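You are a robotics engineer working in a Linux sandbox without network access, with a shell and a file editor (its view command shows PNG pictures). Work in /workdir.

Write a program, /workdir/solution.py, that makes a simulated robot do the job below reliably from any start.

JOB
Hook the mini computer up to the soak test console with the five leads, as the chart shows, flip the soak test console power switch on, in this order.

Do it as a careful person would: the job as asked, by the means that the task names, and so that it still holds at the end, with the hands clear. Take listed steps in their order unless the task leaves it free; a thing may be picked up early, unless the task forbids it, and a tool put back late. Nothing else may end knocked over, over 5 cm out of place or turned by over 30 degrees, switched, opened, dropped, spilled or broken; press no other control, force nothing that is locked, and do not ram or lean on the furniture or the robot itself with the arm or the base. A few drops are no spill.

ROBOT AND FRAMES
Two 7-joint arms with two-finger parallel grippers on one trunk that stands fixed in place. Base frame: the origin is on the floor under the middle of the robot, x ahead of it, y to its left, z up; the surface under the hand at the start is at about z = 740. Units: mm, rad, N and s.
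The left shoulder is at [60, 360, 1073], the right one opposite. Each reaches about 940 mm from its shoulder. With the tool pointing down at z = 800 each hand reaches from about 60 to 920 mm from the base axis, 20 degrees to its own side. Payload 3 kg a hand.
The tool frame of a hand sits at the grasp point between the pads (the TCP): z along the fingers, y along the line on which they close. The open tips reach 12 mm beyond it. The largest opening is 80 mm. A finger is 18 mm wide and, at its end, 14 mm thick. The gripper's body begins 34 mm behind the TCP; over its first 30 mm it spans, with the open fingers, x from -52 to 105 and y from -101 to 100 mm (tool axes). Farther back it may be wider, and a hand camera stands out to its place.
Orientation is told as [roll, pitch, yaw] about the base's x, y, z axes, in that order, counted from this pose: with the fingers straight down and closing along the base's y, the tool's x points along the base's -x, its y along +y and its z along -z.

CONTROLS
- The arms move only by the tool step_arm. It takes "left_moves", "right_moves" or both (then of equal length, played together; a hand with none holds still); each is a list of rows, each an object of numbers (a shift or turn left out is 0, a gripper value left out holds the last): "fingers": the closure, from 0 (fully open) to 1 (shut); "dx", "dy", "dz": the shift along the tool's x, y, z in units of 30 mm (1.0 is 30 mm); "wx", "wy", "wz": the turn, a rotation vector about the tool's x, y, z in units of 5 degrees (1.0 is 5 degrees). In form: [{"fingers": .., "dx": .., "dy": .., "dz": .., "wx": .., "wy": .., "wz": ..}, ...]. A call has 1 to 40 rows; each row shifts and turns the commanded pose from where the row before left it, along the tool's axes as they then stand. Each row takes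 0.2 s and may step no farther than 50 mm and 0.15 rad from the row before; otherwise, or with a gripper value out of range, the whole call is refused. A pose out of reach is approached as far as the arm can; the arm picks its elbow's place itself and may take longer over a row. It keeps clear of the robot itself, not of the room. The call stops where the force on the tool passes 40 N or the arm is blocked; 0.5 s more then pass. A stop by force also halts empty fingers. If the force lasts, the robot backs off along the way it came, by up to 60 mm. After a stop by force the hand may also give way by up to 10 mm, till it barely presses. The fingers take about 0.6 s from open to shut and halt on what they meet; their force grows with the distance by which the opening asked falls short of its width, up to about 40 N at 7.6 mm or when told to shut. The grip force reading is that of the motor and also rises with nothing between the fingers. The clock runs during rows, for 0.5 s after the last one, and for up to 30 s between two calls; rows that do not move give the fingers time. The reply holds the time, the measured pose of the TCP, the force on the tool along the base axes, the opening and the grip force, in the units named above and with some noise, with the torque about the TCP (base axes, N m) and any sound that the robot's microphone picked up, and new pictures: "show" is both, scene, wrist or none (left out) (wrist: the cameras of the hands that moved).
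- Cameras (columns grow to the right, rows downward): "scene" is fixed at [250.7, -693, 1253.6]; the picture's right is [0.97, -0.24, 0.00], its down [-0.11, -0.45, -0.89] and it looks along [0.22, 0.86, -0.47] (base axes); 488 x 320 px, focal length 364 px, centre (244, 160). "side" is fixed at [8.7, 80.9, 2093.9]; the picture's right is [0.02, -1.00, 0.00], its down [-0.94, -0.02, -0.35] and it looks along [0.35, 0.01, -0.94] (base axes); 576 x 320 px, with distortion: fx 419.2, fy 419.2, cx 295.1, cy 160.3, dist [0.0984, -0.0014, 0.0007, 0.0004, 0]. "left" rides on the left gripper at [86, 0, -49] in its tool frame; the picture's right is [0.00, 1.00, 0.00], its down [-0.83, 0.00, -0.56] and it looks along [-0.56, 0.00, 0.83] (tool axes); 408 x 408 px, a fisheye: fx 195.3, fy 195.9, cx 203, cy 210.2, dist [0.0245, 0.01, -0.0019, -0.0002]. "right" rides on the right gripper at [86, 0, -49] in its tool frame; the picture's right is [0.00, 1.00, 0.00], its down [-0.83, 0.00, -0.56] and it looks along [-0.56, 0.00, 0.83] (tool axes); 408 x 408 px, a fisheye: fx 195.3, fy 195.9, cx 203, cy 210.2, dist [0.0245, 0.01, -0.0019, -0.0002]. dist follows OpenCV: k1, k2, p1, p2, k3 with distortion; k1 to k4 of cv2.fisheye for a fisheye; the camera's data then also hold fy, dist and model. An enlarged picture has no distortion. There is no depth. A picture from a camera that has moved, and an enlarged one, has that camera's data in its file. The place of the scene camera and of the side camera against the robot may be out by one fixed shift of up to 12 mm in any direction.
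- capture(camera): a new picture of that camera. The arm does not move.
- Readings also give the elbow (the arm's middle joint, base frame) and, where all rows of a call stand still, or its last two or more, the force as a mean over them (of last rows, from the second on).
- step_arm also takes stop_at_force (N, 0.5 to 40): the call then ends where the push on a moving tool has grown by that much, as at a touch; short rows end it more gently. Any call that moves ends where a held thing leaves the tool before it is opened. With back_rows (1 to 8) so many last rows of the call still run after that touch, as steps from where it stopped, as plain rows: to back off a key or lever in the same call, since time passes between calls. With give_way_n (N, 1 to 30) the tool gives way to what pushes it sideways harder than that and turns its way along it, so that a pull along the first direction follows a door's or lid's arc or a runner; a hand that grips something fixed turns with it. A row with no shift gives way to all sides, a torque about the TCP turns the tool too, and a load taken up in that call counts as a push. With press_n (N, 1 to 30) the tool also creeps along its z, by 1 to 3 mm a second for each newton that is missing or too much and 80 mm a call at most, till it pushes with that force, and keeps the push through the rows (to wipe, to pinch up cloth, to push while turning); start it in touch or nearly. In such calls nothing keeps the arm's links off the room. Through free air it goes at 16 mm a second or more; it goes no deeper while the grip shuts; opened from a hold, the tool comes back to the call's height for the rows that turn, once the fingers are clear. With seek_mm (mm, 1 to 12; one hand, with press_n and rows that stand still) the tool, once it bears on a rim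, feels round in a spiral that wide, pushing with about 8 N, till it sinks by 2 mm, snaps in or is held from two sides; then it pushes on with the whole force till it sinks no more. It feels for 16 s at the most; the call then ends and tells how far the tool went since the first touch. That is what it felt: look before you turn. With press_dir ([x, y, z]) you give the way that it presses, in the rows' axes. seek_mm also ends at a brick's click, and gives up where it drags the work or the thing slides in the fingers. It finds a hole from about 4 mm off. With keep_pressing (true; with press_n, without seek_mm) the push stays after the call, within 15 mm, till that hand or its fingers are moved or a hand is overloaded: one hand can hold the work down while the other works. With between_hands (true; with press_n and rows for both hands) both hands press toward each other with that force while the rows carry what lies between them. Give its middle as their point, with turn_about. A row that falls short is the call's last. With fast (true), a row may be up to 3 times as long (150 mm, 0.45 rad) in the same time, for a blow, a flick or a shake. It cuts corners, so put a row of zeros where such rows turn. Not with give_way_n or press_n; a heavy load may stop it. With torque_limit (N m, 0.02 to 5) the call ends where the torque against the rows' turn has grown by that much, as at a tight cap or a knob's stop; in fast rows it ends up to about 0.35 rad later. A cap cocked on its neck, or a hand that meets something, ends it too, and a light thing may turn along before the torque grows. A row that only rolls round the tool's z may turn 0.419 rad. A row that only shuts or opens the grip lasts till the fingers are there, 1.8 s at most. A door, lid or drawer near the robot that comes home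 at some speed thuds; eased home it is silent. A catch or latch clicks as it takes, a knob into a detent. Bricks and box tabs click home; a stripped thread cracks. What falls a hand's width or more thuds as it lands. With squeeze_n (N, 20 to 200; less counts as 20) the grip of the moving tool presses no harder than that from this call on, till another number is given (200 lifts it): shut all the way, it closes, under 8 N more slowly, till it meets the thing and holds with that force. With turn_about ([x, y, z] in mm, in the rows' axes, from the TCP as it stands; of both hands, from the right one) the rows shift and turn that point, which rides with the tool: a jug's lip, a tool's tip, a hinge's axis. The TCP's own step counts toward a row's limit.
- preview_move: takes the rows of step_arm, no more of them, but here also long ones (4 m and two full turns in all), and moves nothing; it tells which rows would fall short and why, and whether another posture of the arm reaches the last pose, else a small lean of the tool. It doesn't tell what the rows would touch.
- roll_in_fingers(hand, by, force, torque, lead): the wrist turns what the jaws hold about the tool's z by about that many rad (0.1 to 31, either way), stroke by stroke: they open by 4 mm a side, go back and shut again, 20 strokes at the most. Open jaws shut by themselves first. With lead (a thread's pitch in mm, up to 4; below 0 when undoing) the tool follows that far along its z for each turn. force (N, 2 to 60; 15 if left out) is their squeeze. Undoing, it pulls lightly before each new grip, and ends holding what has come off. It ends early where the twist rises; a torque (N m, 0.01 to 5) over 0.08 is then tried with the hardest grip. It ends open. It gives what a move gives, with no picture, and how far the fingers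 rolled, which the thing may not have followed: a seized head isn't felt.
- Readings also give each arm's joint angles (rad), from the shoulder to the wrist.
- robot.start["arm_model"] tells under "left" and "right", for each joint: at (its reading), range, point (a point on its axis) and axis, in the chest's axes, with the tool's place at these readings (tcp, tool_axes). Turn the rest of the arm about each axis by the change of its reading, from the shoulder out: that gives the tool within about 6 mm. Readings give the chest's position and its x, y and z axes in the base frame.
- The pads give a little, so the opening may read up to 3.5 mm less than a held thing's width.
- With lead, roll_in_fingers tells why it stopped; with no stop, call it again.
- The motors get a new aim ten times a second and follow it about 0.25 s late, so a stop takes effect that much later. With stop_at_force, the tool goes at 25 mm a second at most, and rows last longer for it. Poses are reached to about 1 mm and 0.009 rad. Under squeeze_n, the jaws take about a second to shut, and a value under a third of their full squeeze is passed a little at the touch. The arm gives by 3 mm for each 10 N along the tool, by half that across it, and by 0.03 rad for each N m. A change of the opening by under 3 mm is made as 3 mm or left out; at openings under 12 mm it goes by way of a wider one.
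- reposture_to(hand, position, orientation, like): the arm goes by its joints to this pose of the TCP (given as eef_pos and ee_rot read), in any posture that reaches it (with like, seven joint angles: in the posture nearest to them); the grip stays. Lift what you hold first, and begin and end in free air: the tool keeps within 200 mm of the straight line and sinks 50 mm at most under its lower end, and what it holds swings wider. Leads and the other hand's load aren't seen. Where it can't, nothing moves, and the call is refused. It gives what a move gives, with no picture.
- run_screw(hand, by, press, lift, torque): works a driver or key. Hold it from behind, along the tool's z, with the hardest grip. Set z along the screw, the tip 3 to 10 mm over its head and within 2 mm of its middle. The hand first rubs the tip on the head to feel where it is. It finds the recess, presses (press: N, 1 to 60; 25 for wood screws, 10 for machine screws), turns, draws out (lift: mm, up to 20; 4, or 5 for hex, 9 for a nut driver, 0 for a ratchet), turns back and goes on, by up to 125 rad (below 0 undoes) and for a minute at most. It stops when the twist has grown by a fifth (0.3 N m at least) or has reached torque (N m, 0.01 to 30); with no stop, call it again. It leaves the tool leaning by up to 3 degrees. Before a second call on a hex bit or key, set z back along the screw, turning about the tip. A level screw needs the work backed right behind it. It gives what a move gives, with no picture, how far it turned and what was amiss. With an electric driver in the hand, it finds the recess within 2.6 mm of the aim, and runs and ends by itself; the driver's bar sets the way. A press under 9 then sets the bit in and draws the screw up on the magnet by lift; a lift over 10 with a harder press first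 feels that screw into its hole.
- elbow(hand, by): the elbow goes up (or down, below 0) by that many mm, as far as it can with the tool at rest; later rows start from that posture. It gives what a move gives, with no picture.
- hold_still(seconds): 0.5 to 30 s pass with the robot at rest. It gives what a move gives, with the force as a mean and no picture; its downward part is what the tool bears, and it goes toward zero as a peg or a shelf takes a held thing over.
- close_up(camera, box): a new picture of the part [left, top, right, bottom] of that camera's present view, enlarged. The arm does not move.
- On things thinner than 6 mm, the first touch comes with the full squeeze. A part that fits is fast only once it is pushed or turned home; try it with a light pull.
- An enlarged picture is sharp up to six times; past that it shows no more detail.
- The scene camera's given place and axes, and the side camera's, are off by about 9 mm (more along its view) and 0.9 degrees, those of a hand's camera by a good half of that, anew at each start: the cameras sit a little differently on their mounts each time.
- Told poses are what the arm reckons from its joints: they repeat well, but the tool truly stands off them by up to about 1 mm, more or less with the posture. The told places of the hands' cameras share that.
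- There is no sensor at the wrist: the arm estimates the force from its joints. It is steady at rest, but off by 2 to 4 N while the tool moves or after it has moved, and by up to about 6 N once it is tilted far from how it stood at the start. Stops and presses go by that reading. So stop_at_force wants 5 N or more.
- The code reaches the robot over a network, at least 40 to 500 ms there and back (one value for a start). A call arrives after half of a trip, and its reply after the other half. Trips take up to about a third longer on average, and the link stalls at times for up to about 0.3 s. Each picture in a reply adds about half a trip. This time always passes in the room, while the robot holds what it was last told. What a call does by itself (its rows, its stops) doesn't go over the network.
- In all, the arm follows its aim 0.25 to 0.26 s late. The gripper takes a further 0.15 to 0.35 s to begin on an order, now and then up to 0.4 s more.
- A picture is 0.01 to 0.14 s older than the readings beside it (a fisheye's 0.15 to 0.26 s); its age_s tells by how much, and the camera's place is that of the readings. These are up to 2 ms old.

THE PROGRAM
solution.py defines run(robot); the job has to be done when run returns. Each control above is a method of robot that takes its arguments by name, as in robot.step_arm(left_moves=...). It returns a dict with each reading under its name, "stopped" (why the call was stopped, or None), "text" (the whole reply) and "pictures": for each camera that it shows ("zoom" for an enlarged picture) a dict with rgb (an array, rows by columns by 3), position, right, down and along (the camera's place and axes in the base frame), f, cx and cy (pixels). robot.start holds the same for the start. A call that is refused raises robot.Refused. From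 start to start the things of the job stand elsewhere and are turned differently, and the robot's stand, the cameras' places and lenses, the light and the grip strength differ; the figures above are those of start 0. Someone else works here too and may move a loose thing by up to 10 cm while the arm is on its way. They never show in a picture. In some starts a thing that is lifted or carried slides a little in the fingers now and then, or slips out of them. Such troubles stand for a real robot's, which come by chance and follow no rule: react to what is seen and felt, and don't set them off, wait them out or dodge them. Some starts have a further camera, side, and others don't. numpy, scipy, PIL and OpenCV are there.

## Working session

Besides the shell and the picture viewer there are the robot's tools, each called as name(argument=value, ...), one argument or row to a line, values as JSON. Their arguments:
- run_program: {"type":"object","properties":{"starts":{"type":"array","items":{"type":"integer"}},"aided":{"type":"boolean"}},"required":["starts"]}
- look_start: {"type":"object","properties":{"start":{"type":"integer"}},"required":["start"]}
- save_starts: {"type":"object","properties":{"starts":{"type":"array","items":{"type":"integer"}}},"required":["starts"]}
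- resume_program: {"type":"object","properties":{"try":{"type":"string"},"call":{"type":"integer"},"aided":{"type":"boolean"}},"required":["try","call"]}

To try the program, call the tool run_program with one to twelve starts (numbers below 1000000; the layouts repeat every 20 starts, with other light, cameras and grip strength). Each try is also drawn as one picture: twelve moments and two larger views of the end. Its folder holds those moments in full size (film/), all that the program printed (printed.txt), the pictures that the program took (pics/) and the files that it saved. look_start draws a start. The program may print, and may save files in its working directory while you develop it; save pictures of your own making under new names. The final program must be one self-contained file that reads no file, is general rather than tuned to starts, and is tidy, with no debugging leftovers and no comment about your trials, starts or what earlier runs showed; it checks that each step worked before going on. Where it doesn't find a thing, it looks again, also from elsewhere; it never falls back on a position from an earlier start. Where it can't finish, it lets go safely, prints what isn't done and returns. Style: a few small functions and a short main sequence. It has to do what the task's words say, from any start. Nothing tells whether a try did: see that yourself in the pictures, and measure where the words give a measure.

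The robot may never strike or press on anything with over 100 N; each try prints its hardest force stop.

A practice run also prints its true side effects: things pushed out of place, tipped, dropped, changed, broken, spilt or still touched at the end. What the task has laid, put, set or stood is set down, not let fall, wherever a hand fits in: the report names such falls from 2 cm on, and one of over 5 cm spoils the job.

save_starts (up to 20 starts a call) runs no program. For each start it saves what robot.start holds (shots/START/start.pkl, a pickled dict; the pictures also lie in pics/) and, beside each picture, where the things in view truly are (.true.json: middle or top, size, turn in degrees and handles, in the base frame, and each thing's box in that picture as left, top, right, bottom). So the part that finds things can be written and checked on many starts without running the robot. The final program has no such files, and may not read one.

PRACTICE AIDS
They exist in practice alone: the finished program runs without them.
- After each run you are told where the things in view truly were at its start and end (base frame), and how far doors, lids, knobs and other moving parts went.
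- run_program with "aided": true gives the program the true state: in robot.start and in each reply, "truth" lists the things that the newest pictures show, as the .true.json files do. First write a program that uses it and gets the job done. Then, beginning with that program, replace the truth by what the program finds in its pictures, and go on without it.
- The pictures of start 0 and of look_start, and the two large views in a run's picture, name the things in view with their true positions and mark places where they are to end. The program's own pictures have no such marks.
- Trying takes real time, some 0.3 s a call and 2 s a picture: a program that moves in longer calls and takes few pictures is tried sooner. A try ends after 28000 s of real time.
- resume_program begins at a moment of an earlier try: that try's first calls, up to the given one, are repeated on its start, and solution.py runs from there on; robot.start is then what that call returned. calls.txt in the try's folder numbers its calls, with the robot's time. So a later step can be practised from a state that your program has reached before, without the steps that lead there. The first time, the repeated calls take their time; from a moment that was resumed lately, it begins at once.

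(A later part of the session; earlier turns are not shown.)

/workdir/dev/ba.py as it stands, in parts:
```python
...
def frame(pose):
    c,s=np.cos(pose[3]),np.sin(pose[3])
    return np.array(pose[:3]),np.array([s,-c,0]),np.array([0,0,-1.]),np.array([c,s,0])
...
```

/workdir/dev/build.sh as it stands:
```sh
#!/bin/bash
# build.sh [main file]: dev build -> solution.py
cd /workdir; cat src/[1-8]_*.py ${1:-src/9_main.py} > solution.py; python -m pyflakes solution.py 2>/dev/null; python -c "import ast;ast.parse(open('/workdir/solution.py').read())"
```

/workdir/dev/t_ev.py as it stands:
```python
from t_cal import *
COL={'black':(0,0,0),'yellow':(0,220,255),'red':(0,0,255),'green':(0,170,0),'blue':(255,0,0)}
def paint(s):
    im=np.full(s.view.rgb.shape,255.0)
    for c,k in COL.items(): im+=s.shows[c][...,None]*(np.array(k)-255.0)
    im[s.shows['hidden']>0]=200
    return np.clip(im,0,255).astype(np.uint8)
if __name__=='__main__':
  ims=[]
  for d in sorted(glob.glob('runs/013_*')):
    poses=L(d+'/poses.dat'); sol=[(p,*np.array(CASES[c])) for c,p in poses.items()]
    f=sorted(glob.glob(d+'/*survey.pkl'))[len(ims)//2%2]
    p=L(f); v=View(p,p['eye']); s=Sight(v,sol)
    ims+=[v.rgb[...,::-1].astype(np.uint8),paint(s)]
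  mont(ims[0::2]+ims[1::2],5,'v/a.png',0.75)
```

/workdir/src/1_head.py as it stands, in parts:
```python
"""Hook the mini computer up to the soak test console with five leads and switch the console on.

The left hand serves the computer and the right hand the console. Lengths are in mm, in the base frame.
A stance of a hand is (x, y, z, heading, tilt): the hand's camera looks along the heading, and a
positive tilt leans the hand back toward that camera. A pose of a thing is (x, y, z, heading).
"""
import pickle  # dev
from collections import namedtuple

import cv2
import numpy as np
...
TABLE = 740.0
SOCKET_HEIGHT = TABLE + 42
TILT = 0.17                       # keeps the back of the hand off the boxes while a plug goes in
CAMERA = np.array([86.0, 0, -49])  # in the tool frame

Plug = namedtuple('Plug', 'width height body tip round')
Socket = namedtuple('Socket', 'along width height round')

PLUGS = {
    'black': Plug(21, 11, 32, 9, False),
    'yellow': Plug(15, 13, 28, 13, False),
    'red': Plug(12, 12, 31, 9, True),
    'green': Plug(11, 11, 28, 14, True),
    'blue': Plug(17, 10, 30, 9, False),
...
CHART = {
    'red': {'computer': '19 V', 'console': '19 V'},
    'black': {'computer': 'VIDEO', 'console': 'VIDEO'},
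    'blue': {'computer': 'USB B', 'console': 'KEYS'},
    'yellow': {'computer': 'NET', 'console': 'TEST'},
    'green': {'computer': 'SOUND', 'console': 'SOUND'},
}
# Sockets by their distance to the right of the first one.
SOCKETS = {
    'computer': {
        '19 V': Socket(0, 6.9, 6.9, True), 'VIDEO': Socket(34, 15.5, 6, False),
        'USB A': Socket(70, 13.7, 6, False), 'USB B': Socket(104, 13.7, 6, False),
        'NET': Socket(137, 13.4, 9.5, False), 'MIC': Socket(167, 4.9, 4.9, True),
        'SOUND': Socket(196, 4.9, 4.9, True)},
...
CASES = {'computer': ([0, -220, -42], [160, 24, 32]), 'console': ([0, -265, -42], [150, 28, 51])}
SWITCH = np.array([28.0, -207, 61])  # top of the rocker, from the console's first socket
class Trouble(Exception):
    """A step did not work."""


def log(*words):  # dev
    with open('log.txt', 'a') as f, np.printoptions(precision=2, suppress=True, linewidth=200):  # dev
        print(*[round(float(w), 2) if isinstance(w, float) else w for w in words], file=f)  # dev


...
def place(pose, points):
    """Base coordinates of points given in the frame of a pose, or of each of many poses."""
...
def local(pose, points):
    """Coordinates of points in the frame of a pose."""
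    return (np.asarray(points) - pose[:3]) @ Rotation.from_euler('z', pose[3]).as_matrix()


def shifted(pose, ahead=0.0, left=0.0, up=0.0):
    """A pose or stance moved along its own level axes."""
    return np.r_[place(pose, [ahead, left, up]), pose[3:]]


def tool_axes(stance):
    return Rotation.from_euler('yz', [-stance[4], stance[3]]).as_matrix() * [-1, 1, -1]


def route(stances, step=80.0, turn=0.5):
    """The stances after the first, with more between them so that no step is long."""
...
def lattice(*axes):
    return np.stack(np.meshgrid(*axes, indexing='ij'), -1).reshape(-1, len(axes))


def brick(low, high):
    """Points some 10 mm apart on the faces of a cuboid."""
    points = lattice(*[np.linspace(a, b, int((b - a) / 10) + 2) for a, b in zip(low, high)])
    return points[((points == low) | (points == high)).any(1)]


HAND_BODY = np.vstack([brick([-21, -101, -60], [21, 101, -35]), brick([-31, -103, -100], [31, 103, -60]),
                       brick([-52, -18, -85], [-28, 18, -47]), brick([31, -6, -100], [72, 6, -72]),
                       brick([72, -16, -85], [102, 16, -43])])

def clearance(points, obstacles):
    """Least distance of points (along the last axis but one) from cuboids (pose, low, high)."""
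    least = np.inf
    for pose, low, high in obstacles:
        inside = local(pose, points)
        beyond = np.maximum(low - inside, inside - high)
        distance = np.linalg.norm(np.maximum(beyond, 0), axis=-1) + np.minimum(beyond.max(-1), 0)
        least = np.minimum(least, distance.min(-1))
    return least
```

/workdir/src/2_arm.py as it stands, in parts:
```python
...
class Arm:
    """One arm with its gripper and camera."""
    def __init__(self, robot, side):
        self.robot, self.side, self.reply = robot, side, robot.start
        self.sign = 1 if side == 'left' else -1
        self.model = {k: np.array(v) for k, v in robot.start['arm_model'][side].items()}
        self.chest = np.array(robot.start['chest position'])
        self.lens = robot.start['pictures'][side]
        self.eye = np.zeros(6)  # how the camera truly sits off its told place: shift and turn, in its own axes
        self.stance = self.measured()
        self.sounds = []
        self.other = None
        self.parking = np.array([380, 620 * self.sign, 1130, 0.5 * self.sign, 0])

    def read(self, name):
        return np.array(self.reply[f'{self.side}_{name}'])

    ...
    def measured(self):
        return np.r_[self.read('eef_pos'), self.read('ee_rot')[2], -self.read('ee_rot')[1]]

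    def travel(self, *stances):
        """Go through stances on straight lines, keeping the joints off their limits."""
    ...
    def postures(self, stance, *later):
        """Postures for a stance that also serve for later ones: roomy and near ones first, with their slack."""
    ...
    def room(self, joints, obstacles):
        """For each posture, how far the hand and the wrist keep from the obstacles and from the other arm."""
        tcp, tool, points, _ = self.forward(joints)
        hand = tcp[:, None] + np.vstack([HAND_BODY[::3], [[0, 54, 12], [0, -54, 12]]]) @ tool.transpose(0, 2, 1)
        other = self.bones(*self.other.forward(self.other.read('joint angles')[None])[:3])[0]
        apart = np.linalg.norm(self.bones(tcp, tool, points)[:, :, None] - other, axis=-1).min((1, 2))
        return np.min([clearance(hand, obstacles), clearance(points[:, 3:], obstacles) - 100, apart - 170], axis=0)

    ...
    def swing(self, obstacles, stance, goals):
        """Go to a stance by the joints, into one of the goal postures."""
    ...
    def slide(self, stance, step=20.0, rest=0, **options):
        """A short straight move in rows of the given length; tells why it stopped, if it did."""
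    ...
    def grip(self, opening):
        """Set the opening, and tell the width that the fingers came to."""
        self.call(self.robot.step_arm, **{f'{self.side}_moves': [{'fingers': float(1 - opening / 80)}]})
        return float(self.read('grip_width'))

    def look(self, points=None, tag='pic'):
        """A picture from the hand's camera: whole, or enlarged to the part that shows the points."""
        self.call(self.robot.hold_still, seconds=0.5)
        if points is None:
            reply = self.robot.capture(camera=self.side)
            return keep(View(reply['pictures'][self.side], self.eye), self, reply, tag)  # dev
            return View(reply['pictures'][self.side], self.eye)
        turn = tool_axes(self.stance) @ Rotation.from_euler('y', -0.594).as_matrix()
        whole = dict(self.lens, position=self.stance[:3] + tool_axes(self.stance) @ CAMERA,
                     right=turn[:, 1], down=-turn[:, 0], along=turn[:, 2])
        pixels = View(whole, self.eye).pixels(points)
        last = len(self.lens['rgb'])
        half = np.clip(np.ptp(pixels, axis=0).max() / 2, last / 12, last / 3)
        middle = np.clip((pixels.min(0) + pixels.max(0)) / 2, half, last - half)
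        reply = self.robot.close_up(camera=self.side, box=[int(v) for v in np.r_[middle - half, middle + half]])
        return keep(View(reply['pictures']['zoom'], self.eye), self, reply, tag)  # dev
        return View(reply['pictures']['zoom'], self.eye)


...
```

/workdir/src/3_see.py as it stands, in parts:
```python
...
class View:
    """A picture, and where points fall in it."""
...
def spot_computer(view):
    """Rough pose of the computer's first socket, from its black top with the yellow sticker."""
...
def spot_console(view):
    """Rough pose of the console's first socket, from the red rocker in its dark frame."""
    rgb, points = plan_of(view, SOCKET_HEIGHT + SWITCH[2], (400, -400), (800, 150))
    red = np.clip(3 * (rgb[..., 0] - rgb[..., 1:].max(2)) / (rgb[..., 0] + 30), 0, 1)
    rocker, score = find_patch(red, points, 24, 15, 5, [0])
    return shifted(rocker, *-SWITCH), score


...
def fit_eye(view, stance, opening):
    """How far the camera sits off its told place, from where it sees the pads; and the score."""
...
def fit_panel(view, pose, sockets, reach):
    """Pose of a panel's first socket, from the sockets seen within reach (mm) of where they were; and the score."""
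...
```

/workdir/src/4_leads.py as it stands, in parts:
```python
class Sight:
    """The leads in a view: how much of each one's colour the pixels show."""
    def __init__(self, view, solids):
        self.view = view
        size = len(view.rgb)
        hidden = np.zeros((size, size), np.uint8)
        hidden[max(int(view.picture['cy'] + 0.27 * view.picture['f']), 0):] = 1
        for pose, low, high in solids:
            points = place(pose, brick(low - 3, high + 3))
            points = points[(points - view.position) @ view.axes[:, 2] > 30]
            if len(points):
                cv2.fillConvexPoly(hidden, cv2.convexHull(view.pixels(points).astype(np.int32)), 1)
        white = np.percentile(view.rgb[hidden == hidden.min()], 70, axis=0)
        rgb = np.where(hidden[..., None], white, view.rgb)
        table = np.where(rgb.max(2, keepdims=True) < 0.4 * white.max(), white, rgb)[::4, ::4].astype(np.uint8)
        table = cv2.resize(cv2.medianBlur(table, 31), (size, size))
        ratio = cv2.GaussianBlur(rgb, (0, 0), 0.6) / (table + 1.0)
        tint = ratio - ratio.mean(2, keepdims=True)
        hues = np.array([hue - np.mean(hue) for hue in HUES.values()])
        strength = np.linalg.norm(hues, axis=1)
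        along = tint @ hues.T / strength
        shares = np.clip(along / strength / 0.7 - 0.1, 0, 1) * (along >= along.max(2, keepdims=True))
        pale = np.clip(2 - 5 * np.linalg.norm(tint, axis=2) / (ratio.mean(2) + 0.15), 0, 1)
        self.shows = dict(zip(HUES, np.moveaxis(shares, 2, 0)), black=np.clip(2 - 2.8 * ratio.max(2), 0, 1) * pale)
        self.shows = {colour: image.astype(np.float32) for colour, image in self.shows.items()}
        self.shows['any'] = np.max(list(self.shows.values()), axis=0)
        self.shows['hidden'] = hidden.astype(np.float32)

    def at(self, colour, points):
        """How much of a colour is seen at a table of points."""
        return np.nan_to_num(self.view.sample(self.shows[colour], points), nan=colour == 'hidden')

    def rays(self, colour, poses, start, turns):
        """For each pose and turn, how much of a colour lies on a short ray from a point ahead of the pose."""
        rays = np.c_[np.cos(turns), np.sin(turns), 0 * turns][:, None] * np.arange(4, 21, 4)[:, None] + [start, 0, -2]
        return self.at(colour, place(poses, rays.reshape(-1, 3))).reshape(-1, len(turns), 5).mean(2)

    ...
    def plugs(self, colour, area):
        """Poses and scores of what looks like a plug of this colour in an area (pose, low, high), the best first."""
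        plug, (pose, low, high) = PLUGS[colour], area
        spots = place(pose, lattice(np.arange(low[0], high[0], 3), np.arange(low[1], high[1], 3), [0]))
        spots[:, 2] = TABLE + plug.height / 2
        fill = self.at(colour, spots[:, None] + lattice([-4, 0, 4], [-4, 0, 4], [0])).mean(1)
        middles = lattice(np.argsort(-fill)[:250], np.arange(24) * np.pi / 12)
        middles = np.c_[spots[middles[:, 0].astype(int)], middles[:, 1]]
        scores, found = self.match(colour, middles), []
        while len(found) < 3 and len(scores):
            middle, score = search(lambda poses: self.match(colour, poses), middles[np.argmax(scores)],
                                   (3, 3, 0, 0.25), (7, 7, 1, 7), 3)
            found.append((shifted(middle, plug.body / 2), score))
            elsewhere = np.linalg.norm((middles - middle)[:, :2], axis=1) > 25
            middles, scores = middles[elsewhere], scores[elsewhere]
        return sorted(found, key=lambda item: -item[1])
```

```bash
cd /workdir
python - <<'E'
s=open('src/1_head.py').read()
a=s.index('"""Hook'); b=s.index('import pickle')
s='''"""Hook the mini computer up to the soak test console with five leads and switch the console on.

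One hand works at a time. It looks the leads over, does one step and looks again: it rakes out a plug that
lies too close to a case, moves one that is in the way, or plugs in the next one.

Lengths are in mm, in the base frame. A pose of a thing is (x, y, z, heading); that of a plug is the middle of
its body's front. A stance of a hand is (x, y, z, heading, tilt): the hand's camera looks along the heading,
and a positive tilt leans the hand back toward that camera.
"""
'''+s[b:]
s=s.replace("from collections import namedtuple","from collections import Counter, namedtuple")
s=s.replace("""TILT = 0.17                       # keeps the back of the hand off the boxes while a plug goes in
""","")
s=s.replace("""Socket = namedtuple('Socket', 'along width height round')
""","""Socket = namedtuple('Socket', 'along width height round')
Grip = namedtuple('Grip', 'back height tilt')  # behind the body's front; of the fingertips over its underside

FIRM = Grip(19.5, 1.5, 0.17)  # the tilt keeps the back of the hand off the case while the plug goes in
LIGHT = [Grip(back, 4.0, tilt) for tilt in (0, -0.3, -0.55) for back in (17, 12, 22, 7, 27)]  # over other cables
""")
s=s.replace("""# Sockets by their""","""# The way that the loose plugs point on each side, and the order in which no cable hangs before a free socket.
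SIDE = {'computer': 1, 'console': -1}
ORDER = {'computer': ('green', 'yellow', 'blue', 'black', 'red'), 'console': ('black', 'red', 'yellow', 'blue', 'green')}
# Sockets by their""")
s=s.replace('''    """Points some 10 mm apart on the faces of a cuboid."""''','''    """Points some 10 mm apart on the edges of a cuboid."""''')
s=s.replace("((points == low) | (points == high)).any(1)]","((points == low) | (points == high)).sum(1) > 1]")
s=s.replace("[21, 101, -35]","[21, 101, -34]")
s=s.replace('''def clearance(''','''def hand_points(stance, opening):
    """Points on the edges of a hand and its fingers."""
    finger = brick([-9, opening / 2, -34], [9, opening / 2 + 14, 12])
    return stance[:3] + np.vstack([HAND_BODY, finger, finger * [1, -1, 1]]) @ tool_axes(stance).T


def holding(colour, pose, grip):
    """Stance of a hand that holds a plug."""
    rise = grip.height - PLUGS[colour].height / 2 + 12 * np.cos(grip.tilt) + 9 * abs(np.sin(grip.tilt))
    return np.r_[shifted(pose, -grip.back, 0, rise), grip.tilt]


def poking(point, heading, tilt):
    """Stance of a hand whose shut fingers have their lowest edge at a point."""
    stance = np.r_[point, heading, tilt]
    stance[:3] -= tool_axes(stance) @ [9 * np.sign(tilt), 0, 12]
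    return stance


def clearance(''')
open('src/1_head.py','w').write(s)

s=open('src/2_arm.py').read()
s=s.replace("last / 12, last / 3)","last / 12, last / 3.6)").replace("HAND_BODY[::3]","HAND_BODY[::2]")
open('src/2_arm.py','w').write(s)

s=open('src/4_leads.py').read()
s=s.replace("""        self.shows['any'] = np.max(list(self.shows.values()), axis=0)
""","")
s=s.replace("""            found.append((shifted(middle, plug.body / 2), score))
""","""            middle[3] = (middle[3] + np.pi) % (2 * np.pi) - np.pi
            found.append((shifted(middle, plug.body / 2), score))
""")
s+='''
    def cable(self, colour, plug):
        """Points along the cable behind a plug, as far as it can be followed."""
        poses, fan = [shifted(plug, -PLUGS[colour].body - 6)], np.linspace(-0.6, 0.6, 13)
        while len(poses) < 25:
            scores = self.rays(colour, poses[-1][None], 0, np.pi + fan)[0] - 0.1 * abs(fan)
            if scores.max() < 0.12:
                break
            poses.append(shifted(poses[-1] + [0, 0, 0, fan[np.argmax(scores)]], -8))
        return np.array(poses)[:, :3]

    def clutter(self, colour, poses, ground):
        """For each pose of a plug, the share of some ground (x and y from it) that other leads cover or that is unseen."""
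        points = place(poses, np.insert(ground, 2, 2 - PLUGS[colour].height / 2, axis=1))
        return np.max([self.at(other, points) for other in self.shows if other != colour], axis=0).mean(1)


'''
open('src/4_leads.py','w').write(s)
E
cat > src/5_bench.py <<'E'
# ---------------------------------------------------------------- the bench

class Bench:
    """The two arms, and what is known of the things on the table."""

    def __init__(self, robot):
        left, right = self.arms = Arm(robot, 'left'), Arm(robot, 'right')
        left.other, right.other = right, left
        self.arm = left       # the one at work
        self.shunned = None   # the one that has just failed
        self.cases = {'computer': spot_computer(View(left.lens, left.eye))[0],
                      'console': spot_console(View(right.lens, right.eye))[0]}
        self.seated = set()   # (colour, case)
        self.sight = None     # the latest survey
        self.loose = {}       # the poses of the plugs that it shows, by colour

    def socket(self, colour, case):
        """Pose of the socket that the chart gives to a lead."""
        return shifted(self.cases[case], left=-SOCKETS[case][CHART[colour][case]].along)

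    def waiting(self, case):
        """The leads still to be plugged into a case, in their order."""
        return [colour for colour in ORDER[case] if (colour, case) not in self.seated]

    def boxes(self):
        return [(pose, *np.array(CASES[case])) for case, pose in self.cases.items()]

    def solids(self):
        """The cases and the plugs in them."""
        return self.boxes() + [(self.socket(*plug), np.array([-42, -9, -6]), np.array([0, 9, 4]))
                               for plug in self.seated]

    def neighbours(self, colour):
        """The other loose plugs."""
        return [(pose, *extent(other)) for other, pose in self.loose.items() if other != colour]

    def obstacles(self):
        """What a swinging arm keeps off: also the table with the leads, and the chart behind the cases."""
        return self.solids() + [(np.zeros(4), np.full(3, -2000), np.array([2000, 2000, TABLE + 25])),
                                (self.cases['console'], np.array([200, -600, 0]), np.array([500, 700, 330]))]

    def room(self, stances, opening):
        """How far a hand keeps from the cases and the plugs in them on its way through stances."""
        way = [stances[0]] + route(stances, 15, 0.15)
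        return clearance(np.vstack([hand_points(stance, opening) for stance in way]), self.solids())

    def fits(self, colour, poses, grip):
        """For each pose of a plug, whether a hand can take it there with a grip."""
        hand = place(poses, hand_points(holding(colour, np.zeros(4), grip), PLUGS[colour].width + 7))
        return (clearance(hand, self.solids()) > 3) & (clearance(hand, self.neighbours(colour)) > 0.5)

    def park(self, arm):
        if np.linalg.norm(arm.stance - arm.parking) > 5:
            arm.swing(self.obstacles(), arm.parking, arm.postures(arm.parking)[0])

    def enlist(self, *stances):
        """Park one arm and send the other, the one that has more room for all these stances, to the first."""
        offers = []
        for arm in sorted(self.arms, key=lambda arm: arm is not self.arm):
            goals, slack = arm.postures(*stances)
            if len(goals):
                offers.append((min(slack.max(), 0.3) + 0.1 * (arm is self.arm) - (arm is self.shunned), arm, goals))
                log('  offer', arm.side, slack.max())  # dev
                if offers[-1][0] > 0.3:
                    break
        if not offers:
            raise OutOfReach('neither arm reaches there')
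        _, self.arm, goals = max(offers, key=lambda offer: offer[0])
        self.park(self.arm.other)
        self.arm.swing(self.obstacles(), stances[0], goals)
        return self.arm


def extent(colour):
    """Lowest and highest corner of a plug, from its pose."""
    plug = PLUGS[colour]
    return np.array([[-plug.body, -plug.width / 2, -plug.height / 2], [plug.tip / 2, plug.width / 2, plug.height / 2]])


def calibrate(bench, arm, case):
    """Find how the hand's camera truly sits, from its view of the pads against the bare table."""
    for beyond in (145, 190, 240):
        end = CASES[case][SIDE[case] > 0][1]
        stance = np.r_[place(bench.cases[case], [-10, end + SIDE[case] * beyond, 50]), 0, -0.35]
        arm.swing(bench.obstacles(), stance, arm.postures(stance)[0])
        opening = arm.grip(36)
        view = arm.look(stance[:3] + lattice([-9, 9], [-36, 36], [-6, 12]) @ tool_axes(stance).T, 'pads')
        shift, score = fit_eye(view, arm.measured(), opening)
        log('EYE', arm.side, shift, score)  # dev
        if score > 0.3:
            arm.eye[:3] = shift
            return bench.park(arm)
    raise Trouble(f'the {arm.side} camera does not see its fingers')


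def overlook(bench, case, ahead=0, left=0):
    """Bring a hand, open, to where it sees a case's panel and the table before it."""
    arm = bench.enlist(np.r_[place(bench.cases[case], [ahead - 115, left - 100 + 40 * SIDE[case], 200]), 0, -0.2])
    if arm.read('grip_width') < 70:
        arm.grip(80)
    return arm


def find_panel(bench, case):
    """Bring the pose of a case up to date by its free sockets, and tell the view of them."""
    taken = [CHART[colour][case] for colour, where in bench.seated if where == case]
    free = [socket for name, socket in SOCKETS[case].items() if name not in taken]
    for reach in (12, 45, 60) if taken else (45, 60, 60):
        view = overlook(bench, case).look(place(bench.cases[case], lattice([-45, 0], [45, -240], [0])), 'panel')
        pose, score = fit_panel(view, bench.cases[case], free, reach)
        log('PANEL', case, pose, 'moved', local(bench.cases[case], pose[:3]), score, bench.arm.side)  # dev
        if len(free) < 3:
            return view
        if score > 0.25:
            bench.cases[case] = pose
            return view
        if reach > 12:
            arm = bench.enlist(np.r_[place(bench.cases[case], [reach - 45, -100, 320]), 0, 0])
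            spot = spot_computer if case == 'computer' else spot_console
            bench.cases[case] = spot(arm.look(None, 'whole'))[0]
    raise Trouble(f'the sockets of the {case} are not found')


def check_seated(bench, case, view):
    """Strike off the plugs that a view of the panel does not show in their sockets."""
    sight = Sight(view, [])
    for colour in [colour for colour, where in bench.seated if where == case]:
        top = lattice([-24, -18, -12], [-3, 0, 3], [PLUGS[colour].height / 2])
        seen = max(sight.at(colour, place(shifted(bench.socket(colour, case), ahead), top)[None]).mean()
                   for ahead in (-6, 0, 6))
        log('  seated', colour, float(seen))  # dev
        if seen < 0.3:
            bench.seated.remove((colour, case))


def survey(bench, case):
    """Look at a case and find the loose plugs that belong to it, from other places too if one is missing."""
    check_seated(bench, case, find_panel(bench, case))
    bench.loose, pose, side = {}, bench.cases[case], SIDE[case]
    for left in (0, 130 * side, -160 * side):
        missing = [colour for colour in bench.waiting(case) if colour not in bench.loose]
        if not missing:
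            break
        middle = left - 100 + 40 * side
        area = pose, (-265, middle - 250), (50, middle + 250)
        view = overlook(bench, case, 0, left).look(place(pose, lattice([-250, 0], [middle - 230, middle + 230], [-40])), 'survey')
        sight = Sight(view, bench.boxes())
        bench.sight = bench.sight if left else sight
        for colour in missing:
            found = sight.plugs(colour, area)
            log('  seen', colour, *[np.r_[local(pose, plug[:3])[:2], plug[3], score] for plug, score in found], truly(view, colour, found[0][0]))  # dev
            plugs = [plug for plug, score in found if score > max(0.6 * found[0][1], 0.25 if left else 0.38)]
            if not left and case == 'computer':
                plugs = [plug for plug in plugs if np.sin(plug[3]) > -0.5 or local(pose, plug[:3])[1] > -200]
            if plugs:
                bench.loose[colour] = plugs[0] if case == 'console' else max(plugs, key=lambda plug: plug[1])


def truly(view, colour, pose):  # dev
    found = [shifted(np.r_[t['centre'], np.radians(t['yaw'] + 90)], t['size'][2] / 2 - PLUGS[colour].tip) for t in view.truth or [] if t['name'].startswith(colour) and 'plug' in t['name']]  # dev
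    return min([np.r_[local(pose, t[:3]), (t[3] - pose[3] + np.pi) % (2 * np.pi) - np.pi] for t in found], key=np.linalg.norm, default=None)  # dev


E
cat > src/6_plan.py <<'E'
# ---------------------------------------------------------------- planning

def beside(colour):
    """The ground where the fingers come down on both sides of a plug."""
    edge = PLUGS[colour].width / 2 + np.arange(2.5, 18, 2.5)
    return lattice(np.arange(-29, -9, 3), np.r_[-edge, edge])


def grips(bench, colour):
    """The light grips that a plug can be taken with where it lies."""
    return [grip for grip in LIGHT if bench.fits(colour, bench.loose[colour][None], grip)[0]]


def stroke(bench, case, colour):
    """How far out a plug has to come for the hand to fit between it and the cases."""
    plug, out = bench.loose[colour], place(bench.cases[case] * [0, 0, 0, 1], [-1, 0, 0])
    for length in range(30, 150, 5):
        if bench.room([holding(colour, plug + np.r_[out, 0] * (length - 8), LIGHT[0])], 30) > 3:
            break
    return length


def lane(bench, case, colour):
    """The ground that raking a plug out sweeps."""
    points = local(bench.cases[case], place(bench.loose[colour], [[PLUGS[colour].tip, 0, 0], [-60, 0, 0]]))
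    return (bench.cases[case], points.min(0) - [stroke(bench, case, colour) + 32, 8, 50],
            points.max(0) + [0, 8, 50])


def corridor(bench, case, colour):
    """The ground that a lead's cable comes to lie on when it is plugged in."""
    socket = bench.socket(colour, case)
    out = min(local(socket, bench.loose.get(colour, socket)[:3])[0], -120)
    return socket, np.array([out - 15, -30 - 10 * SIDE[case], -99]), np.array([0, 30 - 10 * SIDE[case], 0])


def inside(colour, poses, zones):
    """For each pose of a plug, whether it reaches into one of the zones."""
    return np.zeros(len(poses), bool) | (clearance(place(poses, brick(*extent(colour))), zones) < 0)


def spots(bench, case, colour, grip):
    """Poses to lay a plug down in, the best first: on bare table, out of the way, and not far off."""
    pose, plug, now = bench.cases[case], PLUGS[colour], bench.loose[colour]
    grid = lattice(np.arange(-208, -40, 8), np.arange(-360, 150, 10), [plug.height / 2 - 42], [0, 0.8, np.pi / 2])
    poses = np.c_[place(pose, grid[:, :3]), pose[3] + SIDE[case] * grid[:, 3]]
    earlier = bench.waiting(case)[:bench.waiting(case).index(colour)]
    stuck = [other for other in bench.loose if other != colour and not grips(bench, other)]
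    zones = [corridor(bench, case, other) for other in earlier] + [lane(bench, case, other) for other in stuck]
    ground = lattice(np.arange(-plug.body - 4, 7, 3), np.arange(-27, 28, 3))
    way = poses[:, :2] - now[:2]
    cost = (np.linalg.norm(way, axis=1) + 1.5 * np.maximum(-SIDE[case] * way[:, 1], 0)
            + (1500 if earlier else 5000) * bench.sight.clutter(colour, poses, ground)
            + 2000 * inside(colour, poses, zones))
    if not earlier:
        cost += np.linalg.norm((poses - bench.socket(colour, case))[:, :2], axis=1) / 2
    cable = np.linspace(place(poses, [-60, 0, 0]), bench.sight.cable(colour, now)[:14][-1], 20, axis=1)
    cost += 300 * (clearance(cable, bench.neighbours(colour)) < 12)
    cost += 300 * (clearance(place(poses, brick(*extent(colour))), bench.neighbours(colour)) < 24)
    if case == 'console':
        anchor = place(bench.socket(colour, 'computer'), [-42, 0, 0])
        needed = np.linalg.norm(place(poses, [-55, 0, 0]) - anchor, axis=1)
        cost += 100 * np.maximum(needed - 365, 0)
    best = poses[np.argsort(cost)[:500]]
    log('  spot costs', np.sort(cost)[[0, 10, 100]])  # dev
    for shift in (0, 6):
        best = best[bench.fits(colour, best + [shift, 0, 0, 0], grip) & bench.fits(colour, best, FIRM if not earlier else LIGHT[0])]
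    return best


def carry(bench, case, start, goal):
    """Stances that lead a held plug from one stance to another, far enough out to turn the hand."""
    pose = bench.cases[case]
    for out in range(100, 200, 15):
        way = [start] + [stance + np.r_[place(pose * [0, 0, 0, 1], [min(-out - local(pose, stance[:3])[0], 0), 0, 0]), 0, 0]
                         for stance in (start, goal)] + [goal]
        if bench.room(way, 20) > min(bench.room([start], 20), bench.room([goal], 20), 9) - 1:
            break
    return [b for a, b in zip(way, way[1:]) if np.linalg.norm(b - a) > 0.01]


def rakes(bench, case, colour):
    """Ways to rake a plug out, the best first: where the fingers come down, how far they go, and whether to the table."""
    pose, plug, found = bench.cases[case], PLUGS[colour], []
    body = local(pose, place(bench.loose[colour], brick(*extent(colour))))
    cable = local(pose, bench.sight.cable(colour, bench.loose[colour]))
    lead = np.vstack([body, cable + [2, 0, 0]])
    middle = local(pose, place(bench.loose[colour], [-plug.body / 2 - 3, 0, 0]))
    for behind, spot in [(0, middle)] + [(6 + 8 * count, spot) for count, spot in enumerate(cable) if count > 1]:
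        across = lead[abs(lead[:, 1] - spot[1]) < 16]
        edge = across[abs(across[:, 0] - spot[0]) < 35, 0].max() + 3
        point = place(pose, [edge, spot[1], -41 if behind else -37.5])
        covered = bench.sight.clutter(colour, np.r_[point[:2], TABLE + plug.height / 2, pose[3]][None],
                                      lattice([0, 3, 6], np.arange(-14, 15, 4)))[0]
        length = stroke(bench, case, colour) + 3 + 0.5 * max(behind - 25, 0)
        for awkward, turn, tilt in (0, 0, 0.1), (3, 0, 0.25), (8, 0, 0.42), (25, np.pi, -0.5), (35, np.pi, -0.75):
            stance = poking(point, pose[3] + turn, tilt)
            room = bench.room([stance, shifted(stance, -40 * np.cos(turn))], 0)
            if room > 1.5 and clearance(hand_points(stance, 0), bench.neighbours(colour)) > 1:
                cost = behind + awkward + 200 * covered * bool(behind) + 5 * max(5 - room, 0)
                found.append((cost, stance, length * np.cos(turn), bool(behind)))
    return [option[1:] for option in sorted(found, key=lambda option: option[0])]


def choose(bench, case, tried):
    """The next step and the lead that it is for. A step that has been tried often is passed over."""
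    pose, first = bench.cases[case], bench.waiting(case)[0]
    if first not in bench.loose:
        raise Trouble(f'the {first} plug for the {case} is not found')
    outermost = sorted(bench.loose, key=lambda colour: local(pose, bench.loose[colour][:3])[0])
    free = [colour for colour in outermost if grips(bench, colour)]
    stuck = [colour for colour in outermost if colour not in free and tried[rake, colour] < 4]
    zones = [lane(bench, case, stuck[0])] if stuck else [corridor(bench, case, first)]
    for colour in free:
        if (stuck or colour != first) and tried[move, colour] < 4 and inside(colour, bench.loose[colour][None], zones):
            return move, colour
    if stuck:
        return rake, stuck[0]
    plug = bench.loose[first][None]
    covered = bench.sight.clutter(first, plug, beside(first))[0]
    log('  covered', first, float(covered))  # dev
    if first not in free:
        return rake, first
    if not bench.fits(first, plug, FIRM) or covered > 0.03 and tried['staged', first] < 2:
        tried['staged', first] += 1
        return move, first
    return plug_in, first


E
cat > src/7_steps.py <<'E'
# ---------------------------------------------------------------- steps

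def look_closely(bench, colour):
    """Pose of a loose plug, from a close view by the hand above it."""
    rough = bench.loose[colour]
    view = bench.arm.look(place(rough, lattice([-60, 25], [-40, 40], [0])), 'hover_' + colour)
    pose, score = Sight(view, bench.boxes()).plugs(colour, (rough, (-35, -18), (5, 18)))[0]
    log('  hover', colour, local(rough, pose[:3]), pose[3] - rough[3], score, 'truly', truly(view, colour, pose))  # dev
    pose[3] = rough[3] + (pose[3] - rough[3] + np.pi) % (2 * np.pi) - np.pi
    if score < 0.3 or abs(pose[3] - rough[3]) > 0.6:
        raise Trouble(f'the {colour} plug is not where it was seen')
    return pose


def lower(arm, stance, most):
    """Come down gently to a stance; something may stop the hand so far above it at most."""
    arm.slide(stance, step=4, stop_at_force=6)
    if arm.stance[2] - stance[2] > most:
        raise Trouble('the hand came down on something')


def take(bench, colour, grip, later):
    """Take a loose plug, with an arm that can go on through later stances; tell the grip that it got."""
    width, stance = PLUGS[colour].width, holding(colour, bench.loose[colour], grip)
    arm = bench.enlist(shifted(stance, up=62), stance, *later)
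    pose = look_closely(bench, colour)
    arm.grip(width + 7)
    stance = holding(colour, pose, grip)
    arm.travel(shifted(stance, up=17))
    lower(arm, stance, 5.5 - grip.height)
    grip = grip._replace(height=grip.height + arm.stance[2] - stance[2])
    held = arm.grip(0)
    log('  held', colour, grip, held - width)  # dev
    if not -4 < held - width < 1.5:
        raise Trouble(f'the fingers did not shut on the {colour} plug alone')
    return grip


def still_held(arm, colour):
    if arm.read('grip_width') < PLUGS[colour].width - 5:
        raise Trouble(f'the {colour} plug slipped out of the fingers')


def let_go(arm):
    """Set down what the hand may hold, and rise."""
    if 2 < arm.read('grip_width') < 26 and arm.shut:
        arm.slide(np.r_[arm.stance[:2], min(TABLE + 12, arm.stance[2]), arm.stance[3:]], step=4, stop_at_force=6)
        arm.grip(arm.read('grip_width') + 8)
    if arm.stance[2] < TABLE + 85:
        arm.slide(np.r_[arm.stance[:2], TABLE + 90, arm.stance[3:]])


def move(bench, case, colour, attempt):
    """Lay a plug down in a better place."""
    options = grips(bench, colour)
    grip = options[attempt % min(len(options), 2)]
    start = shifted(holding(colour, bench.loose[colour], grip), up=22)
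    for spot in spots(bench, case, colour, grip)[:60:12]:
        way = carry(bench, case, start, shifted(holding(colour, spot, grip), up=22))
        log('  to', local(bench.cases[case], spot[:3]), spot[3], grip)  # dev
        with suppress(OutOfReach):
            grip = take(bench, colour, grip, [start, *way])
            arm = bench.arm
            arm.travel(shifted(arm.stance, up=22), *way)
            still_held(arm, colour)
            arm.slide(holding(colour, spot, grip), step=5, stop_at_force=6)
            arm.grip(PLUGS[colour].width + 7)
            return let_go(arm)
    raise Trouble(f'there is no place for the {colour} plug')


def rake(bench, case, colour, attempt):
    """Draw a plug away from the cases with shut fingers."""
    options = rakes(bench, case, colour)
    log('  rakes', len(options))  # dev
    for stance, length, to_table in options[2 * attempt % max(len(options), 1):][:12]:
        lookout = shifted(stance, -10 if length > 0 else 80, 0, 75)
        log('  rake', local(bench.cases[case], stance[:3]), stance[3:], length, to_table, bench.room([stance], 0))  # dev
        with suppress(OutOfReach):
            arm = bench.enlist(lookout, shifted(stance, up=60), stance, shifted(stance, -length))
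            stance[:2] += (look_closely(bench, colour) - bench.loose[colour])[:2]
            arm.grip(0)
            arm.travel(shifted(stance, -2 * np.sign(length), 0, 60), shifted(stance, up=20))
            lower(arm, shifted(stance, up=-3 * to_table), 5)
            arm.slide(shifted(arm.stance, up=0.6))
            arm.slide(shifted(arm.stance, -length), step=5, stop_at_force=15)
            arm.slide(shifted(arm.stance, 5 * np.sign(length), 0, 14))
            return let_go(arm)
    raise Trouble(f'the fingers cannot get behind the {colour} plug')


def push_home(arm, depth):
    """Push straight ahead, by about a depth, till the plug snaps in or the push is hard; tell whether it snapped."""
    arm.sounds.clear()
    start, idle = arm.stance, arm.read('contact_force')
    for ahead in np.arange(2, depth + 26, 2.0):
        stopped = arm.slide(shifted(start, ahead), step=1, rest=2)
        push = (idle - arm.read('contact_force'))[:2] @ [np.cos(start[3]), np.sin(start[3])]
        if stopped or push > 30 or any('snap' in sound for sound in arm.sounds):
            break
    log('  pushed', ahead - depth, float(push), arm.sounds)  # dev
    arm.slide(shifted(arm.stance, -0.2 * max(push, 0)))
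    return any('snap' in sound for sound in arm.sounds)


def plug_in(bench, case, colour, attempt):
    """Take a plug and push it into its socket."""
    plug, socket = PLUGS[colour], bench.socket(colour, case)
    home = holding(colour, socket, FIRM)
    start = np.r_[holding(colour, bench.loose[colour], FIRM)[:2], home[2], bench.loose[colour][3], FIRM.tilt]
    way = carry(bench, case, start, shifted(home, -plug.tip - 24))
    grip = take(bench, colour, FIRM, [start, *way, home, shifted(home, up=40)])
    arm = bench.arm
    arm.travel(np.r_[arm.stance[:2], home[2], arm.stance[3:]], *way)
    still_held(arm, colour)
    view = arm.look(arm.stance[:3] + lattice([-55, 15], [-22, 22], [0, 12]) @ tool_axes(arm.stance).T, 'held_' + colour)
    seen, score = fit_panel(view, bench.cases[case], [SOCKETS[case][CHART[colour][case]]], 7)
    aside = local(bench.cases[case], seen[:3])[1]
    log('  socket', local(bench.cases[case], seen[:3]), score, 'in hand', truly(view, colour, shifted(arm.stance[:4], grip.back, 0, SOCKET_HEIGHT - holding(colour, socket, grip)[2])))  # dev
    if score < 0.3:
        raise Trouble(f'the socket for the {colour} plug is not seen')
    arm.slide(shifted(holding(colour, socket, grip), -plug.tip - 5, aside), step=5, stop_at_force=10)
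    if not push_home(arm, plug.tip + 5):
        arm.slide(shifted(arm.stance, -50), step=5)
        raise Trouble(f'the {colour} plug did not go into the {case}')
    bench.seated.add((colour, case))
    arm.grip(arm.read('grip_width') + 5)
    arm.slide(shifted(arm.stance, up=30), step=5)
    arm.travel(shifted(arm.stance, -15, 0, 35))


def hook_up(bench, case):
    """Plug all five leads into a case."""
    tried = Counter()
    for _ in range(45):
        try:
            survey(bench, case)
            if not bench.waiting(case):
                return
            step, colour = choose(bench, case, tried)
            log('STEP', step.__name__, colour, case, tried[step, colour], bench.arm.reply['time'])  # dev
            tried[step, colour] += 1
            step(bench, case, colour, tried[step, colour] - 1)
            bench.shunned = None
        except Trouble as trouble:
            log('TROUBLE', trouble)  # dev
            tried['trouble'] += 1
            let_go(bench.arm)
            bench.shunned = bench.arm
            if tried['trouble'] > TROUBLES:
                raise
    raise Trouble(f'the leads would not all go into the {case}')


TROUBLES = 4


def switch_on(bench):
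    """Press the far half of the rocker."""
    pose = bench.cases['console']
    top = place(pose, SWITCH)
    arm = bench.enlist(poking(top + [0, 0, 70], pose[3], 0.25), poking(top, pose[3], 0.25))
    around = top + lattice([-40, 40], [-40, 40], [0])
    arm.grip(80)
    rocker, score = spot_console(arm.look(around, 'switch'))
    log('SWITCH', local(pose, rocker[:3]), score)  # dev
    stance = poking(place(np.r_[rocker[:3], pose[3]], SWITCH + [7, 0, 0]), pose[3], 0.25)
    arm.grip(0)
    arm.travel(shifted(stance, up=12))
    arm.sounds.clear()
    for depth in range(-6, 14, 2):
        arm.slide(shifted(stance, up=-depth), step=1, rest=2)
        if arm.sounds or arm.read('contact_force')[2] > 25:
            break
    arm.travel(poking(top + [0, 0, 70], pose[3], 0.25))
    arm.grip(80)
    arm.look(around, 'switch')


E
cat > src/9_main.py <<'E'
def run(robot):
    bench = Bench(robot)
    try:
        for arm, case in zip(bench.arms, ORDER):
            calibrate(bench, arm, case)
        find_panel(bench, 'console')
        for case in ORDER:
            hook_up(bench, case)
        switch_on(bench)
        bench.park(bench.arm)
    except Trouble as trouble:
        print('Not done:', trouble)
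    except Exception:  # dev
        import traceback  # dev
        log(traceback.format_exc())  # dev
        print('CRASH')  # dev
E
python - <<'E'
s=open('src/1_head.py').read()
s=s.replace("from collections import Counter, namedtuple\n","from collections import Counter, namedtuple\nfrom contextlib import suppress\n")
s=s.replace('''    """A step did not work."""

''','''    """A step did not work."""


class OutOfReach(Trouble):
    """No arm can do a step that way; nothing has moved."""

''')
open('src/1_head.py','w').write(s)
s=open('src/2_arm.py').read()
s=s.replace("""        self.sounds = []
""","""        self.sounds, self.shut = [], False
""").replace("""        return float(self.read('grip_width'))""","""        self.shut = opening == 0
        return float(self.read('grip_width'))""")
open('src/2_arm.py','w').write(s)
E
dev/build.sh
cat > dev/lg.sh <<'E'
R=${1:-$(ls -d /workdir/runs/* | tail -1)}; grep -v '^    [lr] \|^  way\|^  swing\|^  offer\|^  seen\|^  seated\|^  spot' $R/log.txt | sed 's/  */ /g; s/\[ /[/g; s/ \]/]/g; s/np.float64//g' | awk '/^ pic/{p=$2; next} {print p":"$0}' | cut -c1-${2:-200}
E
```

```text
(no output)
```

run_program(
  starts=[8],
  aided=true,
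)

```text
start 8: the program ran to its end; ended at 333 s after 256 calls; force stops 0; side effects: none; picture: runs/023_start8/film.png
truly, at the start (base frame, mm): red power lead middle [354.0, 169.0, 743.0]; red power plug middle [351.0, 406.0, 746.0], turned 3.0 degrees; red power plug middle [374.0, -67.0, 746.0], turned -171.0 degrees; black video lead middle [446.0, 128.0, 742.0]; black video plug middle [447.0, 366.0, 745.0], turned 0.0 degrees; black video plug middle [446.0, -111.0, 745.0], turned 180.0 degrees; blue usb lead middle [269.0, 163.0, 742.0]; blue usb plug middle [263.0, 400.0, 745.0], turned 1.0 degrees; blue usb plug middle [274.0, -74.0, 745.0], turned -179.0 degrees; yellow network lead middle [372.0, 31.0, 742.0]; yellow network plug middle [409.0, 264.0, 746.0], turned -9.0 degrees; yellow network plug middle [333.0, -203.0, 746.0], turned 168.0 degrees; green sound lead middle [319.0, 137.0, 742.0]; green sound plug middle [321.0, 376.0, 745.0], turned -1.0 degrees; green sound plug middle [317.0, -102.0, 745.0], turned 179.0 degrees; soak test console power switch middle [521.0, -113.0, 839.0], turned to -0.0 degrees (shut 0.0, open 26.0)
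truly, at the end (base frame, mm): red power lead middle [293.0, 224.0, 746.0]; red power plug middle [332.0, 434.0, 746.0], turned -48.0 degrees; red power plug middle [393.0, 24.0, 746.0], turned -137.0 degrees; black video lead middle [423.0, 127.0, 742.0]; black video plug middle [358.0, 356.0, 745.0], turned 20.0 degrees; black video plug middle [446.0, -111.0, 745.0], turned 180.0 degrees; blue usb lead middle [258.0, 163.0, 742.0]; blue usb plug middle [263.0, 400.0, 745.0], turned 1.0 degrees; blue usb plug middle [274.0, -74.0, 745.0], turned -171.0 degrees; yellow network lead middle [359.0, 55.0, 750.0]; yellow network plug middle [467.0, 234.0, 782.0], turned -90.0 degrees; yellow network plug middle [338.0, -180.0, 746.0], turned 179.0 degrees; green sound lead middle [327.0, 46.0, 750.0]; green sound plug middle [467.0, 175.0, 782.0], turned -90.0 degrees; green sound plug middle [323.0, -175.0, 745.0], turned -175.0 degrees; soak test console power switch middle [521.0, -113.0, 839.0], turned to -0.0 degrees (shut 0.0, open 26.0)
truly, parts that move: soak test console power switch turns from 0 (shut) to 26 (open) degrees: -0 at the start, -0 to -0 on the way, -0 at the end
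Not done: there is no place for the blue plug
```

```bash
cd /workdir
bash dev/lg.sh runs/023_start8 150 | head -90
```

```text
1:EYE left [0.49 -1.62 -8.44] 0.6758212
2:EYE right [-5.98 -9.49 -0.88] 0.67347264
3:PANEL console [485.49 94.76 781.9 -0.02] moved [-17.51 -2.24 -0.1] 0.7026453 left
4:PANEL computer [474.05 371.84 780.84 0.] moved [1.65 -1.12 -1.16] 0.7193549 left
5:STEP rake yellow computer 0 29.8
5: rakes 120
5: rake [-52.68 -111.13 -23.65] [0. 0.25] 48.0 False 14.2
6: hover yellow [-0.28 -1.86 0.] -0.05 0.9248552 truly [0.19 -3.45 -0.5 0.03]
7:PANEL computer [473.84 371.77 781.03 0.] moved [-0.21 -0.07 0.18] 0.7081864 left
8:STEP move red computer 0 64.0
8: to [-128. 60. -36.] 0.0 Grip(back=17, height=4.0, tilt=0)
9: hover red [-2.1 -4.61 0.] -0.01 0.9464001 truly [0.86 -1.34 0. -0.]
9: held red Grip(back=17, height=(4.0), tilt=0) -1.7
10:PANEL computer [473.53 372. 780.97 0.] moved [-0.31 0.23 -0.06] 0.71265674 left
11:STEP rake black computer 0 105.5
11: rakes 67
11: rake [-15.57 -6.44 -22.87] [0. 0.42] 83.0 False 2.46
12: hover black [-1.53 -1.96 0.] -0.01 0.98143053 truly [-0.5 -4.63 -0.5 -0.01]
12:TROUBLE the hand came down on something
13:PANEL computer [475.89 371.07 781.97 -0.] moved [2.36 -0.93 1.] 0.6482375 right
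14:STEP rake black computer 1 133.8
14: rakes 66
14: rake [-16.34 -6.16 -22.65] [3.14 -0.5] -88.0 False 2.69
15: hover black [-1.33 -4.59 0.] 0.1 0.59129035 truly [0.03 1.48 -0.5 -0.1]
15: REFUSED the right arm refused a move: it found no way there; nothing moved
15: REFUSED the right arm refused a move: it found no way there; nothing moved
15: REFUSED the right arm refused a move: it found no way there; nothing moved
16:PANEL computer [476.02 371.14 782.11 -0.] moved [0.12 0.07 0.14] 0.6332883 right
17: covered green 0.07
17:STEP move green computer 0 169.0
17: to [-168. -30. -36.5] -0.0 Grip(back=7, height=4.0, tilt=-0.55)
18: hover green [-3.35 -0.71 0.] 0.03 0.98644614 truly [2.09 -1.95 -0.5 -0.]
18: held green Grip(back=7, height=(4.0), tilt=-0.55) -1.8
19:PANEL computer [473.56 371.96 780.99 0.] moved [-2.46 0.81 -1.12] 0.68933 left
20: covered green 0.19
20:STEP move green computer 1 199.2
20: to [-168. -20. -36.5] 1.57 Grip(back=12, height=4.0, tilt=0)
20: REFUSED the right arm refused a move: it found no way there; nothing moved
20: REFUSED the right arm refused a move: it found no way there; nothing moved
20: REFUSED the right arm refused a move: it found no way there; nothing moved
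20: REFUSED the right arm refused a move: it found no way there; nothing moved
20:TROUBLE the right arm refused a move: it found no way there; nothing moved
20: REFUSED the left arm refused a move: it found no way there; nothing moved
20: REFUSED the left arm refused a move: it found no way there; nothing moved
20: REFUSED the left arm refused a move: it found no way there; nothing moved
20: REFUSED the left arm refused a move: it found no way there; nothing moved
20:TROUBLE the left arm refused a move: it found no way there; nothing moved
21:PANEL computer [476.27 371.14 782.19 -0.] moved [2.71 -0.83 1.2] 0.63170475 right
22: covered green 0.19
22:STEP plug_in green computer 0 216.8
22: REFUSED the right arm refused a move: it found no way there; nothing moved
23: hover green [-0.04 -2.92 0.] -0.01 0.8741874 truly [0.77 0.3 0.5 0.01]
23: held green Grip(back=19.5, height=(1.5), tilt=0.17) -1.6
24: socket [13.74 -0.62 -1.78] 0.6803955 in hand [0.22 0.76 -1. 0.]
24: pushed 7.0 13.99 ['heard: snap']
25:PANEL computer [476.19 371.07 782.03 -0.] moved [-0.08 -0.07 -0.16] 0.6186354 right
26: covered yellow 0.02
26:STEP plug_in yellow computer 0 268.7
27: hover yellow [-3.1 -2.09 0.] -0.01 0.88064075 truly [3.63 -0.84 -0.5 -0.01]
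27: held yellow Grip(back=19.5, height=(1.5), tilt=0.17) -0.9
28: socket [8.44 -0.05 1.74] 0.3857336 in hand [2.66 0.84 1. 0.]
28: pushed 4.0 12.49 ['heard: snap']
29:PANEL computer [476.35 371.14 782.17 -0.] moved [0.16 0.07 0.14] 0.62445766 right
30: covered blue 0.05
30:STEP move blue computer 0 321.7
30: to [-200. 90. -37.] -0.0 Grip(back=17, height=4.0, tilt=0)
30: to [-200. 100. -37.] 1.57 Grip(back=17, height=4.0, tilt=0)
30: to [-168. 100. -37.] -0.0 Grip(back=17, height=4.0, tilt=0)
30: to [-208. 110. -37.] -0.0 Grip(back=17, height=4.0, tilt=0)
30: to [-184. 120. -37.] 0.8 Grip(back=17, height=4.0, tilt=0)
30:TROUBLE there is no place for the blue plug
31:PANEL computer [473.87 371.71 781.38 0.] moved [-2.48 0.57 -0.79] 0.6790882 left
32: covered blue 0.03
32:STEP move blue computer 1 333.0
32: to [-200. 90. -37.] 0.0 Grip(back=12, height=4.0, tilt=0)
32: to [-200. 100. -37.] 1.58 Grip(back=12, height=4.0, tilt=0)
32: to [-168. 100. -37.] 0.8 Grip(back=12, height=4.0, tilt=0)
32: to [-208. 110. -37.] 1.58 Grip(back=12, height=4.0, tilt=0)
32: to [-200. 90. -37.] 0.8 Grip(back=12, height=4.0, tilt=0)
32:TROUBLE there is no place for the blue plug
```

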